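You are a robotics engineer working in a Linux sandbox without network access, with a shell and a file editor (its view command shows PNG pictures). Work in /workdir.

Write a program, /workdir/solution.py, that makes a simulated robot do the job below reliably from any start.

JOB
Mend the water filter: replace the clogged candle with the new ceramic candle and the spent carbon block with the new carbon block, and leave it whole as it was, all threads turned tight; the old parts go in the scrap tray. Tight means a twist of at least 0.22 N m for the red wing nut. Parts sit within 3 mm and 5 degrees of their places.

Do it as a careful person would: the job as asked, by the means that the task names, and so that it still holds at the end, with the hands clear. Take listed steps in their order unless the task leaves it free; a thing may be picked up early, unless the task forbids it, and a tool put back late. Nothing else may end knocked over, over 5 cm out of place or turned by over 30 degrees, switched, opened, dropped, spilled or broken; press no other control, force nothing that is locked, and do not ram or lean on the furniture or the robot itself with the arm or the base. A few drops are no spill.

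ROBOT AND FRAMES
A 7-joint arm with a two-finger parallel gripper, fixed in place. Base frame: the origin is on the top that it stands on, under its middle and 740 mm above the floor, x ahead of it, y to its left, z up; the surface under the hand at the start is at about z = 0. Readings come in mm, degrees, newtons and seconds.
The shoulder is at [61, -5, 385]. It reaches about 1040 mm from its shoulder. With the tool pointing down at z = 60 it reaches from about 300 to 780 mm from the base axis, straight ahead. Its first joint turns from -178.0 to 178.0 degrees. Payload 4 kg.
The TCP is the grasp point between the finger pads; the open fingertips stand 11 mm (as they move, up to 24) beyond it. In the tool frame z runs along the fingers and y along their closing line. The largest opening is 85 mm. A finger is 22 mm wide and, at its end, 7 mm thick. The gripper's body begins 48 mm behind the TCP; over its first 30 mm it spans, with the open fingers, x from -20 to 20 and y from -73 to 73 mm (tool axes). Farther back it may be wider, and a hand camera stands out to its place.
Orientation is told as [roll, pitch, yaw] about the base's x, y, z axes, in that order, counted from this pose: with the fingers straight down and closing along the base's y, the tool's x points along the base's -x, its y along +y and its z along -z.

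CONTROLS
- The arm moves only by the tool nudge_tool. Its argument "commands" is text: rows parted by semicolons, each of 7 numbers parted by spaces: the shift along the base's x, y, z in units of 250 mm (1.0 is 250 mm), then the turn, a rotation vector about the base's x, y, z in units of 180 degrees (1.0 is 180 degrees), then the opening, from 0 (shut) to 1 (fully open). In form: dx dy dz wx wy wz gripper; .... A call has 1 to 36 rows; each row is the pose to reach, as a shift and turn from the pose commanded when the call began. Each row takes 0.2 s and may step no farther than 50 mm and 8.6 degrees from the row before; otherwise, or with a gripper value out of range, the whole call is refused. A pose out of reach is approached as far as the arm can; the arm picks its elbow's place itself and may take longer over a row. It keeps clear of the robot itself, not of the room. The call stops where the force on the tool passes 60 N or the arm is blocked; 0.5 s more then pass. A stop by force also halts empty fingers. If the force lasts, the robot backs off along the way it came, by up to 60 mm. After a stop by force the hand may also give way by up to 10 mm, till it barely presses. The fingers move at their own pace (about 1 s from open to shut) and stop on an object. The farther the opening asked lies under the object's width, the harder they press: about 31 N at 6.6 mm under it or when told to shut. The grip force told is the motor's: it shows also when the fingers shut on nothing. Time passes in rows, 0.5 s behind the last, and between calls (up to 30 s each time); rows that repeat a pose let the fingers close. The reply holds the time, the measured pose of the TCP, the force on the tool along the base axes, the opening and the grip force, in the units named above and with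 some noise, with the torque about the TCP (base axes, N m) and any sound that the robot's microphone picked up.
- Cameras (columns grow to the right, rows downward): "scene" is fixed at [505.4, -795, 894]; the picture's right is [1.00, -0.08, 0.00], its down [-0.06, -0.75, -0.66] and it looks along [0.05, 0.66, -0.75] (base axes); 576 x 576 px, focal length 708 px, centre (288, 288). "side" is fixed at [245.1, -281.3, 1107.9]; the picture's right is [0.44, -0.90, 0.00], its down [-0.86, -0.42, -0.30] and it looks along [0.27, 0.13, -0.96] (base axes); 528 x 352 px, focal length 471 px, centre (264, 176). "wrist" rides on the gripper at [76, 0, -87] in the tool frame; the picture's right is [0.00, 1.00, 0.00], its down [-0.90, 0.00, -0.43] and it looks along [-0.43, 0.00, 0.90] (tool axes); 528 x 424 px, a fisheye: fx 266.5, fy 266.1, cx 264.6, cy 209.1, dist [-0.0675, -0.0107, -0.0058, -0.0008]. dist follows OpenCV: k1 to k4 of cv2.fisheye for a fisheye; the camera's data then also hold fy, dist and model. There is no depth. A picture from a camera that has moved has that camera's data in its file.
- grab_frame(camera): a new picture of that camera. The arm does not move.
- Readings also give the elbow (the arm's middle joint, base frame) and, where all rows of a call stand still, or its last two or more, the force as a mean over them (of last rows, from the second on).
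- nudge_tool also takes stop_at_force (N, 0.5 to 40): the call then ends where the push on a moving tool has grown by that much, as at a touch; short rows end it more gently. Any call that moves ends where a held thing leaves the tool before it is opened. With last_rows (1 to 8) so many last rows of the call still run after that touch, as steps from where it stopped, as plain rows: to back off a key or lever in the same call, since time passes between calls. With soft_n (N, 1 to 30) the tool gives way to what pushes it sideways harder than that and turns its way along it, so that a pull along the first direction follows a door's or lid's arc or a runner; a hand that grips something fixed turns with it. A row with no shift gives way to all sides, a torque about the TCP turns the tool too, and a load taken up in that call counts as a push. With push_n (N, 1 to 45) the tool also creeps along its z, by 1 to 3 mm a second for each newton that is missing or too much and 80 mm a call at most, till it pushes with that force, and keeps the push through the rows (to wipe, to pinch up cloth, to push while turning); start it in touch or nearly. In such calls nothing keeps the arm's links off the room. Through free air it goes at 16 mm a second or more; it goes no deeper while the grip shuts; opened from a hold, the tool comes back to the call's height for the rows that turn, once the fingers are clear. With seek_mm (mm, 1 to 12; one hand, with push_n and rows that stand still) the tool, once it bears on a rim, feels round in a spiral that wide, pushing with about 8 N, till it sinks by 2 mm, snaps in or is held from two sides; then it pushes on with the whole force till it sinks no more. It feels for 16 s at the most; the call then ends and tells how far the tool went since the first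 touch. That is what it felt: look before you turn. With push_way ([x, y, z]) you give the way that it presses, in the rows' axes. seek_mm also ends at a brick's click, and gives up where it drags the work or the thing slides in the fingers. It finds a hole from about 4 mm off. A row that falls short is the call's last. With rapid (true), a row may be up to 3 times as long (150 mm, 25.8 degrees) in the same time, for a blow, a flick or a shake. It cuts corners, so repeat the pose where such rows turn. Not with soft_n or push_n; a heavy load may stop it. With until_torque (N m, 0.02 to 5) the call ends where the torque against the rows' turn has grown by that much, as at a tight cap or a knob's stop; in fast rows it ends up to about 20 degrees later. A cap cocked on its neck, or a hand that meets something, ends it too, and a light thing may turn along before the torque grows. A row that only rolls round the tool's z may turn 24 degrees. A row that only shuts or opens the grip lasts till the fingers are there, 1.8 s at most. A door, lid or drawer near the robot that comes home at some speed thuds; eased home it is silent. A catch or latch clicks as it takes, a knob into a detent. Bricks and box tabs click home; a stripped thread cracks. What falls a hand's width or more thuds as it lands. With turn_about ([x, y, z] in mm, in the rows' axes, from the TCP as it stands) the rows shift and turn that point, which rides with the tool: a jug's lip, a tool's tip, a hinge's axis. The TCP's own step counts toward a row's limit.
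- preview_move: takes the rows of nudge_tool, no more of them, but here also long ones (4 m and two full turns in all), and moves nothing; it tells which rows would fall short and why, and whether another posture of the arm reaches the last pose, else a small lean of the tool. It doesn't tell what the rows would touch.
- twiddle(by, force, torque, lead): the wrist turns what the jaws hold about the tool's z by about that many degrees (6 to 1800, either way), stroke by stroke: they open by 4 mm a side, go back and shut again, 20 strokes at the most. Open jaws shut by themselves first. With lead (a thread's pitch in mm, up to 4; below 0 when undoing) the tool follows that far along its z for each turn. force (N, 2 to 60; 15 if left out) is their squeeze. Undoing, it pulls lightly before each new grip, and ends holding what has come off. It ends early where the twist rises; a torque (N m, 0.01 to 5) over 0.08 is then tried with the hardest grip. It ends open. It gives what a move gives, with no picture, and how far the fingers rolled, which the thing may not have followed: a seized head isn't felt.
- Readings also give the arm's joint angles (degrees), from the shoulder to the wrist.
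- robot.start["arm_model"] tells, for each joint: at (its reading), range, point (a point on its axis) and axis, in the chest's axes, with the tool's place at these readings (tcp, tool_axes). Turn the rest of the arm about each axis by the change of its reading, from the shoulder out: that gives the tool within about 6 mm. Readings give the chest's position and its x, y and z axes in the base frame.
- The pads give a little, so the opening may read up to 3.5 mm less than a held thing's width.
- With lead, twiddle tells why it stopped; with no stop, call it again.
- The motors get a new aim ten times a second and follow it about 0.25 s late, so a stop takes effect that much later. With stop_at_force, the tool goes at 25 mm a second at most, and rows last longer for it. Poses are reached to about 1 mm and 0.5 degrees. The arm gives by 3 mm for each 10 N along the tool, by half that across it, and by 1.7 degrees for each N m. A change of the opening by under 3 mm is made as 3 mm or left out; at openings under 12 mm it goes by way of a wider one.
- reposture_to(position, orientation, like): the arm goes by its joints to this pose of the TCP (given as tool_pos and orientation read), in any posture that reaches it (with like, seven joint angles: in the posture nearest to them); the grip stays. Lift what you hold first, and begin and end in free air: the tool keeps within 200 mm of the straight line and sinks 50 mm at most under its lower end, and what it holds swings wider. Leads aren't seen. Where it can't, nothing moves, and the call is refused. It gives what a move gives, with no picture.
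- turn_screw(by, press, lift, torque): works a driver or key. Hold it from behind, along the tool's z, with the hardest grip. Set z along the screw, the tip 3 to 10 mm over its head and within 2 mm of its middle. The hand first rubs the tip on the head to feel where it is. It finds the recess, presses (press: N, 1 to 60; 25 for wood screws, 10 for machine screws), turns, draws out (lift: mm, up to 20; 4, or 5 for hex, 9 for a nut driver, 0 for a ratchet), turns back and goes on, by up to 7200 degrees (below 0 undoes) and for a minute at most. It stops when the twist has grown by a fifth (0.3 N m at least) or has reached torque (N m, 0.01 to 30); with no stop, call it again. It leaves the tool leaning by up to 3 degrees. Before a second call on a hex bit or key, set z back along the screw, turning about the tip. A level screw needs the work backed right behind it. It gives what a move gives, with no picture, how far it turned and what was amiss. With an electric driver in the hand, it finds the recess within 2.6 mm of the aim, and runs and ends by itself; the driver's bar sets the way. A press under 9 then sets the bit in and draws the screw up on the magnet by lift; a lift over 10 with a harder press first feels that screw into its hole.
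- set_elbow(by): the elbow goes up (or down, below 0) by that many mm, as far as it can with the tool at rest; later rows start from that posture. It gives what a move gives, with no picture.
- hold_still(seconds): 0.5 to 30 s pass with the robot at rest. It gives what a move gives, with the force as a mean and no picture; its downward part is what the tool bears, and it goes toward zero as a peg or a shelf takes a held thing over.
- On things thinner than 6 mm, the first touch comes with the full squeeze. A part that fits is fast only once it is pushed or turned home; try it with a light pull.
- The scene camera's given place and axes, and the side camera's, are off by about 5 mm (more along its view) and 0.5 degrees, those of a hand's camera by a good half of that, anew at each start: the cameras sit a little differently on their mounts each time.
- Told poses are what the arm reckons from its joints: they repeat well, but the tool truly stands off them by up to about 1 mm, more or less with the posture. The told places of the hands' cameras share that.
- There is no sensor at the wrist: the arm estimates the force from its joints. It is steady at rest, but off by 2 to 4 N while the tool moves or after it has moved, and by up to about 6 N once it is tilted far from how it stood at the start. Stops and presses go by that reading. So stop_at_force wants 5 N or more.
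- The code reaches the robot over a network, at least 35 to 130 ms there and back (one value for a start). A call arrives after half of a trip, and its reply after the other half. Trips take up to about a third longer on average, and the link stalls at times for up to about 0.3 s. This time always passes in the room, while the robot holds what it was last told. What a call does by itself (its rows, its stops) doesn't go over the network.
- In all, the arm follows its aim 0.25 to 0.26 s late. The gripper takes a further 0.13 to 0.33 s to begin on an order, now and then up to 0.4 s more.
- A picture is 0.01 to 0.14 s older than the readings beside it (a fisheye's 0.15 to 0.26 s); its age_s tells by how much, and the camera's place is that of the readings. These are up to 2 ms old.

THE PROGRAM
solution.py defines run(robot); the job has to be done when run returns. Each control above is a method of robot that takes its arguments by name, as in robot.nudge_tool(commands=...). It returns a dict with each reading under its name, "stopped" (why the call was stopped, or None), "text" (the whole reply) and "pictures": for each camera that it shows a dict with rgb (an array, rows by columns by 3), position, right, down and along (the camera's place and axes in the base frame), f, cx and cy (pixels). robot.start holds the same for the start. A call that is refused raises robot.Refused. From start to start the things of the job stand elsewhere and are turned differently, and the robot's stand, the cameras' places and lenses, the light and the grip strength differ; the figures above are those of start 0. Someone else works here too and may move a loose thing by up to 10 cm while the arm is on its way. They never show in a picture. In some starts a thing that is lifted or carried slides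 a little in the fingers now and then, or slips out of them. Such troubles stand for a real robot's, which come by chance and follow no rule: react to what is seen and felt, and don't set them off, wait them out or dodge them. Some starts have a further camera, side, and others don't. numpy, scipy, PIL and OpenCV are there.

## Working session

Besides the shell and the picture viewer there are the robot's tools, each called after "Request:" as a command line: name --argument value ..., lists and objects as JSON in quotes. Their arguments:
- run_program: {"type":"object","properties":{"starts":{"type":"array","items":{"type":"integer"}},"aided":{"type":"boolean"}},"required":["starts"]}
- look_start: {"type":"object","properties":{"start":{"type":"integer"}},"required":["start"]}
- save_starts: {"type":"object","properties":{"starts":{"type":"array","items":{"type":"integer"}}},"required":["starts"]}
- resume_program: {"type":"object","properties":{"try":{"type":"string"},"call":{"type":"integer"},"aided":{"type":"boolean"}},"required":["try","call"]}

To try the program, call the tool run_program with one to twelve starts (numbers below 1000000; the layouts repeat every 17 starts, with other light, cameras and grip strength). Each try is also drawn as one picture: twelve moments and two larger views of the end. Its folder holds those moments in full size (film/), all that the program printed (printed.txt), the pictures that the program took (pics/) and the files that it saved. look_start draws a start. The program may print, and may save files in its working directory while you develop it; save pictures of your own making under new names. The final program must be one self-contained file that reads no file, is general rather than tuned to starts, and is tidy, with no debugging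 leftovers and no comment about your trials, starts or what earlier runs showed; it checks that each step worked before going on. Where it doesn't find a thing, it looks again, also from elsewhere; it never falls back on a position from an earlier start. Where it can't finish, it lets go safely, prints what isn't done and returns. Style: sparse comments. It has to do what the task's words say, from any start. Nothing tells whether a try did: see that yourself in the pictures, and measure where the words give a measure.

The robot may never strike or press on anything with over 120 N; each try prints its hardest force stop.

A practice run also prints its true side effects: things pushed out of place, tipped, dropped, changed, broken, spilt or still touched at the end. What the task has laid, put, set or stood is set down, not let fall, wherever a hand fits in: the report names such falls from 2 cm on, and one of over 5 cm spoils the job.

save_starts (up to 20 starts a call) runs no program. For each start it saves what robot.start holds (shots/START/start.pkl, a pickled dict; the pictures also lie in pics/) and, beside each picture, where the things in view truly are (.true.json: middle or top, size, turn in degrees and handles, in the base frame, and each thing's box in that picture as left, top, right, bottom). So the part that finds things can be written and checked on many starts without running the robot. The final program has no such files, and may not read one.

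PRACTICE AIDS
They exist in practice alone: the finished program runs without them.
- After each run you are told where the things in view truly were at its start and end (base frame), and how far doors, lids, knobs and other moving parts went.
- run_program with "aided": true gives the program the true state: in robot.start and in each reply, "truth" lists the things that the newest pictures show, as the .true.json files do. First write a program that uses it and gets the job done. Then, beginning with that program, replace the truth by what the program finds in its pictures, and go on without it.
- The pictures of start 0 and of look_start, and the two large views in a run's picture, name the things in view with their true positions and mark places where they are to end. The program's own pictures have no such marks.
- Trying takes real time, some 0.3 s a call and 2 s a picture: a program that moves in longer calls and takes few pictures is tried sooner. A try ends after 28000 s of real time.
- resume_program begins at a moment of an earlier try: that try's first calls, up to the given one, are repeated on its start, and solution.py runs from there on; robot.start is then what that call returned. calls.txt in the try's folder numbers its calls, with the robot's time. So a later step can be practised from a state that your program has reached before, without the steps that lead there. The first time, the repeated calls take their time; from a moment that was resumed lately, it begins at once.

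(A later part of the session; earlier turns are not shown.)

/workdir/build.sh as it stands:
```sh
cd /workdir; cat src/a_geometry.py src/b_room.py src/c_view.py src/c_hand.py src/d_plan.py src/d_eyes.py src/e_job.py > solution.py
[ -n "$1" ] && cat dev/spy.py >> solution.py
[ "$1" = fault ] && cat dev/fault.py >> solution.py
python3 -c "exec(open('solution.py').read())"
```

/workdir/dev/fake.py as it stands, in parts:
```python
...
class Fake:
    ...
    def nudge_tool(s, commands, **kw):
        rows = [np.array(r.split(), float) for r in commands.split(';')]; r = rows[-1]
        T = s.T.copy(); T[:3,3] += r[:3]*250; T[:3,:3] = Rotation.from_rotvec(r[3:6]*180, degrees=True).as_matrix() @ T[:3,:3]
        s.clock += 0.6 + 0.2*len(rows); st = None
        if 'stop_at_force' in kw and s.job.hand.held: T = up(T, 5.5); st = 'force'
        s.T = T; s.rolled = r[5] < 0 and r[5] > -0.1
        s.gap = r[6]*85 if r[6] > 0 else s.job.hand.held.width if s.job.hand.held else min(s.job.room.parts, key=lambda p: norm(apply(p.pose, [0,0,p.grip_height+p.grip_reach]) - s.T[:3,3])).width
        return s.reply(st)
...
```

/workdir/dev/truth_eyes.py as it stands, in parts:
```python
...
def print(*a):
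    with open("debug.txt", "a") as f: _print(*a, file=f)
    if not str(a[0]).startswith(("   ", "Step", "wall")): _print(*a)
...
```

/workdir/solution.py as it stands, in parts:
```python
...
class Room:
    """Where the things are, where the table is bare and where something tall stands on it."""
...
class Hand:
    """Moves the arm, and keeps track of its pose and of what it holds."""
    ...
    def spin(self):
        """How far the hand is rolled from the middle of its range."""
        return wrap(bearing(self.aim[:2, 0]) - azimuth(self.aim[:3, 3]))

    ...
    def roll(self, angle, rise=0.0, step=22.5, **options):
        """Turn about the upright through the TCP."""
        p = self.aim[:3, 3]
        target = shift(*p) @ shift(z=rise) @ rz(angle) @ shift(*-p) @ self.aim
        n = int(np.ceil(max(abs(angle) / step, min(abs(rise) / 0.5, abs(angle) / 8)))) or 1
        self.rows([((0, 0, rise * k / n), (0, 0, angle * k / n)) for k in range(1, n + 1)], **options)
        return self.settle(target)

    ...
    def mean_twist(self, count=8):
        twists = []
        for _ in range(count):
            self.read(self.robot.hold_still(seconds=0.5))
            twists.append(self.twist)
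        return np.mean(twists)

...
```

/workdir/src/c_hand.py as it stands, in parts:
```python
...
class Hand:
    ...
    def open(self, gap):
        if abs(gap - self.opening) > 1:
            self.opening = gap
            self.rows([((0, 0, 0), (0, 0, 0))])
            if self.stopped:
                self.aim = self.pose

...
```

Request:
run_program --starts '[272,273,274,275,276,277,278,279,280,281,282,283]'

```text
start 272: the program ran to its end; ended at 1199 s after 706 calls; force stops 0; side effects: none; picture: runs/035_start272/film.png
truly, at the start (base frame, mm): filter base middle [614.0, -102.0, 94.0], turned -56.0 degrees; new ceramic candle middle [274.0, -116.0, 55.0], turned 129.0 degrees; filter bell middle [572.0, -51.0, 98.0], turned -56.0 degrees; new carbon block middle [454.0, 81.0, 54.0], turned 12.0 degrees; filter bell middle [636.0, -145.0, 98.0], turned -56.0 degrees; clamp bar middle [604.0, -98.0, 163.0], turned -56.0 degrees; red wing nut middle [604.0, -98.0, 178.0], turned -56.0 degrees; clogged candle middle [572.0, -51.0, 85.0], turned -56.0 degrees; spent carbon block middle [636.0, -145.0, 84.0], turned -56.0 degrees; twin scrap top [757.0, -375.0, 4.0], turned -45.0 degrees; leaflet middle [535.0, 298.0, 133.0], turned -48.0 degrees
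truly, at the end (base frame, mm): filter base middle [614.0, -101.0, 94.0], turned -56.0 degrees; new ceramic candle middle [572.0, -51.0, 85.0], turned -123.0 degrees; filter bell middle [572.0, -50.0, 98.0], turned -52.0 degrees; new carbon block middle [636.0, -145.0, 84.0], turned 55.0 degrees; filter bell middle [635.0, -145.0, 97.0], turned -56.0 degrees; clamp bar middle [604.0, -98.0, 163.0], turned -56.0 degrees; red wing nut middle [604.0, -98.0, 178.0], turned -112.0 degrees; clogged candle middle [726.0, -342.0, 59.0], turned -75.0 degrees; spent carbon block middle [773.0, -389.0, 58.0], turned 75.0 degrees; twin scrap top [757.0, -375.0, 4.0], turned -45.0 degrees; scrap tray middle [757.0, -375.0, 18.0], turned -45.0 degrees
Setback: the new carbon block slipped out.
Setback: the new carbon block hangs too loosely.
The filter is mended.

start 273: the program ran to its end; ended at 1667 s after 963 calls; force stops 0; side effects: none; picture: runs/035_start273/film.png
truly, at the start (base frame, mm): filter base middle [347.0, -154.0, 94.0], turned -35.0 degrees; new ceramic candle middle [224.0, 13.0, 55.0], turned 37.0 degrees; filter bell middle [290.0, -121.0, 98.0], turned -35.0 degrees; new carbon block middle [238.0, 229.0, 54.0], turned 27.0 degrees; filter bell middle [383.0, -187.0, 98.0], turned -35.0 degrees; clamp bar middle [337.0, -154.0, 163.0], turned -35.0 degrees; red wing nut middle [337.0, -154.0, 178.0], turned -35.0 degrees; clogged candle middle [290.0, -121.0, 85.0], turned -35.0 degrees; spent carbon block middle [383.0, -187.0, 84.0], turned -35.0 degrees; twin scrap top [615.0, -304.0, 4.0], turned -45.0 degrees; scrap tray middle [615.0, -304.0, 18.0], turned -45.0 degrees
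truly, at the end (base frame, mm): filter base middle [347.0, -154.0, 94.0], turned -36.0 degrees; new ceramic candle middle [290.0, -121.0, 85.0], turned 107.0 degrees; filter bell middle [290.0, -121.0, 98.0], turned -36.0 degrees; new carbon block middle [383.0, -187.0, 84.0], turned -84.0 degrees; filter bell middle [384.0, -187.0, 97.0], turned -36.0 degrees; clamp bar middle [337.0, -155.0, 163.0], turned -36.0 degrees; red wing nut middle [337.0, -154.0, 178.0], turned -92.0 degrees; clogged candle middle [646.0, -335.0, 59.0], turned -45.0 degrees; spent carbon block middle [585.0, -273.0, 58.0], turned -60.0 degrees; twin scrap top [615.0, -304.0, 4.0], turned -45.0 degrees; scrap tray middle [615.0, -304.0, 18.0], turned -45.0 degrees
Setback: the wing nut does not go into its seat.
Setback: the hand met something on its way to the wing nut.
Setback: the hand met something on its way to the wing nut.
Setback: the hand met something on its way to the wing nut.
Setback: the hand met something on its way to the wing nut.
Setback: the hand met something on its way to the wing nut.
Setback: the hand met something on its way to the wing nut.
The filter is mended.

start 274: the program ran to its end; ended at 1048 s after 665 calls; force stops 0; side effects: none; picture: runs/035_start274/film.png
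truly, at the start (base frame, mm): filter base middle [452.0, -273.0, 94.0], turned -27.0 degrees; new ceramic candle middle [294.0, -97.0, 55.0], turned 134.0 degrees; filter bell middle [391.0, -248.0, 98.0], turned -27.0 degrees; new carbon block middle [630.0, -166.0, 54.0], turned 167.0 degrees; filter bell middle [493.0, -301.0, 98.0], turned -27.0 degrees; clamp bar middle [442.0, -274.0, 163.0], turned -27.0 degrees; red wing nut middle [442.0, -274.0, 178.0], turned -27.0 degrees; clogged candle middle [391.0, -248.0, 85.0], turned -27.0 degrees; spent carbon block middle [493.0, -301.0, 84.0], turned -27.0 degrees; twin scrap top [721.0, -410.0, 4.0], turned -45.0 degrees
truly, at the end (base frame, mm): filter base middle [452.0, -273.0, 94.0], turned -27.0 degrees; new ceramic candle middle [391.0, -249.0, 85.0], turned -3.0 degrees; filter bell middle [391.0, -249.0, 98.0], turned -22.0 degrees; new carbon block middle [492.0, -300.0, 84.0], turned 27.0 degrees; filter bell middle [493.0, -301.0, 97.0], turned -27.0 degrees; clamp bar middle [442.0, -275.0, 163.0], turned -27.0 degrees; red wing nut middle [442.0, -274.0, 178.0], turned -88.0 degrees; clogged candle middle [691.0, -378.0, 59.0], turned -15.0 degrees; spent carbon block middle [736.0, -425.0, 58.0], turned 84.0 degrees; twin scrap top [721.0, -410.0, 4.0], turned -45.0 degrees; scrap tray middle [721.0, -410.0, 18.0], turned -45.0 degrees
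Setback: the spent carbon block slipped out.
The filter is mended.

start 275: the program ran to its end; ended at 1019 s after 654 calls; force stops 0; side effects: none; picture: runs/035_start275/film.png
truly, at the start (base frame, mm): filter base middle [621.0, -186.0, 94.0], turned -36.0 degrees; new ceramic candle middle [442.0, -192.0, 55.0], turned 84.0 degrees; filter bell middle [564.0, -153.0, 98.0], turned -36.0 degrees; new carbon block middle [432.0, 121.0, 54.0], turned -74.0 degrees; filter bell middle [657.0, -220.0, 98.0], turned -36.0 degrees; clamp bar middle [610.0, -187.0, 163.0], turned -36.0 degrees; red wing nut middle [610.0, -187.0, 178.0], turned -36.0 degrees; clogged candle middle [564.0, -153.0, 85.0], turned -36.0 degrees; spent carbon block middle [657.0, -220.0, 84.0], turned -36.0 degrees; twin scrap top [792.0, -410.0, 4.0], turned -45.0 degrees
truly, at the end (base frame, mm): filter base middle [621.0, -186.0, 94.0], turned -36.0 degrees; new ceramic candle middle [564.0, -153.0, 85.0], turned 99.0 degrees; filter bell middle [564.0, -153.0, 98.0], turned -36.0 degrees; new carbon block middle [656.0, -220.0, 84.0], turned 19.0 degrees; filter bell middle [656.0, -220.0, 97.0], turned -36.0 degrees; clamp bar middle [610.0, -187.0, 163.0], turned -36.0 degrees; red wing nut middle [610.0, -187.0, 178.0], turned -91.0 degrees; clogged candle middle [762.0, -379.0, 59.0], turned -15.0 degrees; spent carbon block middle [804.0, -460.0, 58.0], turned 75.0 degrees; twin scrap top [792.0, -410.0, 4.0], turned -45.0 degrees; scrap tray middle [792.0, -410.0, 18.0], turned -45.0 degrees
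The filter is mended.

start 276: the program ran to its end; ended at 1128 s after 696 calls; force stops 0; side effects: none; picture: runs/035_start276/film.png
truly, at the start (base frame, mm): filter base middle [494.0, -206.0, 94.0], turned -67.0 degrees; new ceramic candle middle [596.0, 40.0, 55.0], turned 23.0 degrees; filter bell middle [463.0, -148.0, 98.0], turned -67.0 degrees; new carbon block middle [379.0, -27.0, 54.0], turned 76.0 degrees; filter bell middle [508.0, -253.0, 98.0], turned -67.0 degrees; clamp bar middle [485.0, -200.0, 163.0], turned -67.0 degrees; red wing nut middle [485.0, -200.0, 178.0], turned -67.0 degrees; clogged candle middle [463.0, -148.0, 85.0], turned -67.0 degrees; spent carbon block middle [508.0, -253.0, 84.0], turned -67.0 degrees; twin scrap top [757.0, -375.0, 4.0], turned -45.0 degrees
truly, at the end (base frame, mm): filter base middle [494.0, -206.0, 94.0], turned -67.0 degrees; new ceramic candle middle [463.0, -148.0, 85.0], turned 14.0 degrees; filter bell middle [463.0, -148.0, 98.0], turned -63.0 degrees; new carbon block middle [508.0, -253.0, 84.0], turned 55.0 degrees; filter bell middle [507.0, -253.0, 97.0], turned -67.0 degrees; clamp bar middle [485.0, -201.0, 163.0], turned -67.0 degrees; red wing nut middle [485.0, -200.0, 178.0], turned -127.0 degrees; clogged candle middle [726.0, -343.0, 59.0], turned -57.0 degrees; spent carbon block middle [773.0, -390.0, 58.0], turned 76.0 degrees; twin scrap top [757.0, -375.0, 4.0], turned -45.0 degrees; scrap tray middle [757.0, -375.0, 18.0], turned -45.0 degrees
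Setback: the new carbon block hangs too loosely.
Setback: the candle's bell slipped out.
The filter is mended.

start 277: the program ran to its end; ended at 1098 s after 689 calls; force stops 0; side effects: none; picture: runs/035_start277/film.png
truly, at the start (base frame, mm): filter base middle [608.0, -118.0, 94.0], turned -21.0 degrees; new ceramic candle middle [534.0, 108.0, 55.0], turned 123.0 degrees; filter bell middle [544.0, -100.0, 98.0], turned -21.0 degrees; new carbon block middle [382.0, -127.0, 54.0], turned 156.0 degrees; filter bell middle [650.0, -142.0, 98.0], turned -21.0 degrees; clamp bar middle [597.0, -121.0, 163.0], turned -21.0 degrees; red wing nut middle [597.0, -121.0, 178.0], turned -21.0 degrees; clogged candle middle [544.0, -100.0, 85.0], turned -21.0 degrees; spent carbon block middle [650.0, -142.0, 84.0], turned -21.0 degrees; twin scrap top [757.0, -375.0, 4.0], turned -45.0 degrees; leaflet middle [673.0, 217.0, 133.0], turned -35.0 degrees
truly, at the end (base frame, mm): filter base middle [608.0, -118.0, 94.0], turned -21.0 degrees; new ceramic candle middle [545.0, -100.0, 85.0], turned 51.0 degrees; filter bell middle [544.0, -100.0, 98.0], turned -31.0 degrees; new carbon block middle [650.0, -142.0, 84.0], turned -160.0 degrees; filter bell middle [651.0, -142.0, 97.0], turned -21.0 degrees; clamp bar middle [597.0, -121.0, 163.0], turned -21.0 degrees; red wing nut middle [597.0, -121.0, 178.0], turned -84.0 degrees; clogged candle middle [727.0, -344.0, 59.0], turned -45.0 degrees; spent carbon block middle [772.0, -390.0, 58.0], turned 105.0 degrees; twin scrap top [757.0, -375.0, 4.0], turned -45.0 degrees; scrap tray middle [757.0, -375.0, 18.0], turned -45.0 degrees
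Setback: the candle's bell hangs too loosely.
The filter is mended.

start 278: the program ran to its end; ended at 1148 s after 731 calls; force stops 0; side effects: none; picture: runs/035_start278/film.png
truly, at the start (base frame, mm): filter base middle [408.0, -102.0, 94.0], turned -48.0 degrees; new ceramic candle middle [296.0, 157.0, 55.0], turned 168.0 degrees; filter bell middle [359.0, -58.0, 98.0], turned -48.0 degrees; new carbon block middle [244.0, 44.0, 54.0], turned -165.0 degrees; filter bell middle [435.0, -143.0, 98.0], turned -48.0 degrees; clamp bar middle [397.0, -100.0, 163.0], turned -48.0 degrees; red wing nut middle [397.0, -100.0, 178.0], turned -48.0 degrees; clogged candle middle [359.0, -58.0, 85.0], turned -48.0 degrees; spent carbon block middle [435.0, -143.0, 84.0], turned -48.0 degrees; twin scrap top [651.0, -269.0, 4.0], turned -45.0 degrees; leaflet middle [535.0, 332.0, 133.0], turned -55.0 degrees
truly, at the end (base frame, mm): filter base middle [408.0, -102.0, 94.0], turned -48.0 degrees; new ceramic candle middle [359.0, -58.0, 85.0], turned 120.0 degrees; filter bell middle [359.0, -58.0, 98.0], turned -48.0 degrees; new carbon block middle [435.0, -143.0, 84.0], turned -178.0 degrees; filter bell middle [436.0, -143.0, 97.0], turned -51.0 degrees; clamp bar middle [397.0, -101.0, 163.0], turned -48.0 degrees; red wing nut middle [397.0, -100.0, 178.0], turned -119.0 degrees; clogged candle middle [621.0, -237.0, 59.0], turned -60.0 degrees; spent carbon block middle [684.0, -300.0, 58.0], turned -60.0 degrees; twin scrap top [651.0, -269.0, 4.0], turned -45.0 degrees; scrap tray middle [651.0, -269.0, 18.0], turned -45.0 degrees
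Setback: the carbon block's bell hangs too loosely.
Setback: the wing nut slipped out.
The filter is mended.

start 279: the program ran to its end; ended at 1054 s after 643 calls; force stops 0; side effects: none; picture: runs/035_start279/film.png
truly, at the start (base frame, mm): filter base middle [289.0, -276.0, 94.0], turned -16.0 degrees; new ceramic candle middle [190.0, -108.0, 20.0], turned -91.0 degrees; filter bell middle [224.0, -264.0, 98.0], turned -16.0 degrees; new carbon block middle [454.0, -105.0, 54.0], turned 19.0 degrees; filter bell middle [333.0, -296.0, 98.0], turned -16.0 degrees; clamp bar middle [279.0, -280.0, 163.0], turned -16.0 degrees; red wing nut middle [279.0, -280.0, 178.0], turned -16.0 degrees; clogged candle middle [224.0, -264.0, 85.0], turned -16.0 degrees; spent carbon block middle [333.0, -296.0, 84.0], turned -16.0 degrees; twin scrap top [615.0, -375.0, 4.0], turned -45.0 degrees
truly, at the end (base frame, mm): filter base middle [289.0, -276.0, 94.0], turned -16.0 degrees; new ceramic candle middle [224.0, -264.0, 85.0], turned -32.0 degrees; filter bell middle [224.0, -264.0, 98.0], turned -17.0 degrees; new carbon block middle [333.0, -296.0, 84.0], turned -133.0 degrees; filter bell middle [334.0, -296.0, 97.0], turned -17.0 degrees; clamp bar middle [279.0, -280.0, 163.0], turned -16.0 degrees; red wing nut middle [279.0, -280.0, 178.0], turned -74.0 degrees; clogged candle middle [585.0, -343.0, 59.0], turned 0.0 degrees; spent carbon block middle [631.0, -389.0, 58.0], turned 91.0 degrees; twin scrap top [615.0, -375.0, 4.0], turned -45.0 degrees; scrap tray middle [615.0, -375.0, 18.0], turned -45.0 degrees
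The filter is mended.

start 280: the program ran to its end; ended at 1005 s after 653 calls; force stops 0; side effects: none; picture: runs/035_start280/film.png
truly, at the start (base frame, mm): filter base middle [430.0, -263.0, 94.0], turned -59.0 degrees; new ceramic candle middle [349.0, -36.0, 55.0], turned 96.0 degrees; filter bell middle [390.0, -210.0, 98.0], turned -59.0 degrees; new carbon block middle [284.0, 46.0, 54.0], turned -4.0 degrees; filter bell middle [449.0, -307.0, 98.0], turned -59.0 degrees; clamp bar middle [420.0, -259.0, 163.0], turned -59.0 degrees; red wing nut middle [420.0, -259.0, 178.0], turned -59.0 degrees; clogged candle middle [390.0, -210.0, 85.0], turned -59.0 degrees; spent carbon block middle [449.0, -307.0, 84.0], turned -59.0 degrees; twin scrap top [686.0, -445.0, 4.0], turned -45.0 degrees
truly, at the end (base frame, mm): filter base middle [430.0, -263.0, 94.0], turned -59.0 degrees; new ceramic candle middle [390.0, -210.0, 85.0], turned 68.0 degrees; filter bell middle [390.0, -210.0, 98.0], turned -58.0 degrees; new carbon block middle [449.0, -308.0, 84.0], turned -23.0 degrees; filter bell middle [449.0, -308.0, 97.0], turned -59.0 degrees; clamp bar middle [420.0, -259.0, 163.0], turned -59.0 degrees; red wing nut middle [420.0, -259.0, 178.0], turned -127.0 degrees; clogged candle middle [655.0, -414.0, 59.0], turned -60.0 degrees; spent carbon block middle [684.0, -481.0, 58.0], turned 60.0 degrees; twin scrap top [686.0, -446.0, 4.0], turned -45.0 degrees; scrap tray middle [686.0, -446.0, 18.0], turned -45.0 degrees
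The filter is mended.

start 281: the program ran to its end; ended at 1133 s after 741 calls; force stops 0; side effects: none; picture: runs/035_start281/film.png
truly, at the start (base frame, mm): filter base middle [602.0, -131.0, 94.0], turned -42.0 degrees; new ceramic candle middle [464.0, 34.0, 55.0], turned -78.0 degrees; filter bell middle [550.0, -91.0, 98.0], turned -42.0 degrees; new carbon block middle [269.0, 73.0, 54.0], turned -68.0 degrees; filter bell middle [634.0, -168.0, 98.0], turned -42.0 degrees; clamp bar middle [592.0, -130.0, 163.0], turned -42.0 degrees; red wing nut middle [592.0, -130.0, 178.0], turned -42.0 degrees; clogged candle middle [550.0, -91.0, 85.0], turned -42.0 degrees; spent carbon block middle [634.0, -168.0, 84.0], turned -42.0 degrees; twin scrap top [757.0, -375.0, 4.0], turned -45.0 degrees
truly, at the end (base frame, mm): filter base middle [602.0, -131.0, 94.0], turned -43.0 degrees; new ceramic candle middle [549.0, -91.0, 85.0], turned -90.0 degrees; filter bell middle [550.0, -91.0, 98.0], turned -39.0 degrees; new carbon block middle [634.0, -169.0, 84.0], turned -80.0 degrees; filter bell middle [634.0, -169.0, 97.0], turned -43.0 degrees; clamp bar middle [592.0, -130.0, 163.0], turned -43.0 degrees; red wing nut middle [592.0, -130.0, 178.0], turned -112.0 degrees; clogged candle middle [726.0, -343.0, 59.0], turned -59.0 degrees; spent carbon block middle [774.0, -390.0, 58.0], turned 71.0 degrees; twin scrap top [757.0, -375.0, 4.0], turned -45.0 degrees; scrap tray middle [757.0, -375.0, 18.0], turned -45.0 degrees
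Setback: the candle's bell slipped out.
The filter is mended.

start 282: the program ran to its end; ended at 1158 s after 742 calls; force stops 0; side effects: none; picture: runs/035_start282/film.png
truly, at the start (base frame, mm): filter base middle [684.0, -229.0, 94.0], turned 101.0 degrees; new ceramic candle middle [782.0, -567.0, 55.0], turned -72.0 degrees; filter bell middle [703.0, -292.0, 98.0], turned 101.0 degrees; new carbon block middle [893.0, -419.0, 54.0], turned -97.0 degrees; filter bell middle [681.0, -180.0, 98.0], turned 101.0 degrees; clamp bar middle [692.0, -236.0, 163.0], turned 101.0 degrees; red wing nut middle [692.0, -236.0, 178.0], turned 101.0 degrees; clogged candle middle [703.0, -292.0, 85.0], turned 101.0 degrees; spent carbon block middle [681.0, -180.0, 84.0], turned 101.0 degrees; twin scrap top [375.0, 21.0, 4.0], turned 135.0 degrees
truly, at the end (base frame, mm): filter base middle [684.0, -228.0, 94.0], turned 101.0 degrees; new ceramic candle middle [702.0, -292.0, 85.0], turned -91.0 degrees; filter bell middle [702.0, -292.0, 98.0], turned 101.0 degrees; new carbon block middle [681.0, -180.0, 84.0], turned -21.0 degrees; filter bell middle [681.0, -180.0, 97.0], turned 101.0 degrees; clamp bar middle [692.0, -236.0, 163.0], turned 101.0 degrees; red wing nut middle [692.0, -236.0, 178.0], turned -21.0 degrees; clogged candle middle [406.0, -9.0, 59.0], turned 45.0 degrees; spent carbon block middle [343.0, 52.0, 58.0], turned 138.0 degrees; twin scrap top [375.0, 21.0, 4.0], turned 135.0 degrees; scrap tray middle [375.0, 21.0, 18.0], turned 135.0 degrees
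The filter is mended.

start 283: the program ran to its end; ended at 995 s after 633 calls; force stops 0; side effects: none; picture: runs/035_start283/film.png
truly, at the start (base frame, mm): filter base middle [495.0, -221.0, 94.0], turned -59.0 degrees; new ceramic candle middle [413.0, 46.0, 55.0], turned 103.0 degrees; filter bell middle [456.0, -167.0, 98.0], turned -59.0 degrees; new carbon block middle [509.0, 41.0, 54.0], turned 30.0 degrees; filter bell middle [514.0, -265.0, 98.0], turned -59.0 degrees; clamp bar middle [485.0, -216.0, 163.0], turned -59.0 degrees; red wing nut middle [485.0, -216.0, 178.0], turned -59.0 degrees; clogged candle middle [456.0, -167.0, 85.0], turned -59.0 degrees; spent carbon block middle [514.0, -265.0, 84.0], turned -59.0 degrees; twin scrap top [721.0, -410.0, 4.0], turned -45.0 degrees; leaflet middle [591.0, 217.0, 133.0], turned -51.0 degrees
truly, at the end (base frame, mm): filter base middle [495.0, -221.0, 94.0], turned -59.0 degrees; new ceramic candle middle [456.0, -167.0, 85.0], turned 74.0 degrees; filter bell middle [456.0, -167.0, 98.0], turned -59.0 degrees; new carbon block middle [514.0, -265.0, 84.0], turned 105.0 degrees; filter bell middle [514.0, -266.0, 97.0], turned -60.0 degrees; clamp bar middle [485.0, -217.0, 163.0], turned -59.0 degrees; red wing nut middle [485.0, -216.0, 178.0], turned -119.0 degrees; clogged candle middle [691.0, -378.0, 59.0], turned -60.0 degrees; spent carbon block middle [738.0, -425.0, 58.0], turned 75.0 degrees; twin scrap top [721.0, -410.0, 4.0], turned -45.0 degrees; scrap tray middle [721.0, -410.0, 18.0], turned -45.0 degrees
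The filter is mended.
```

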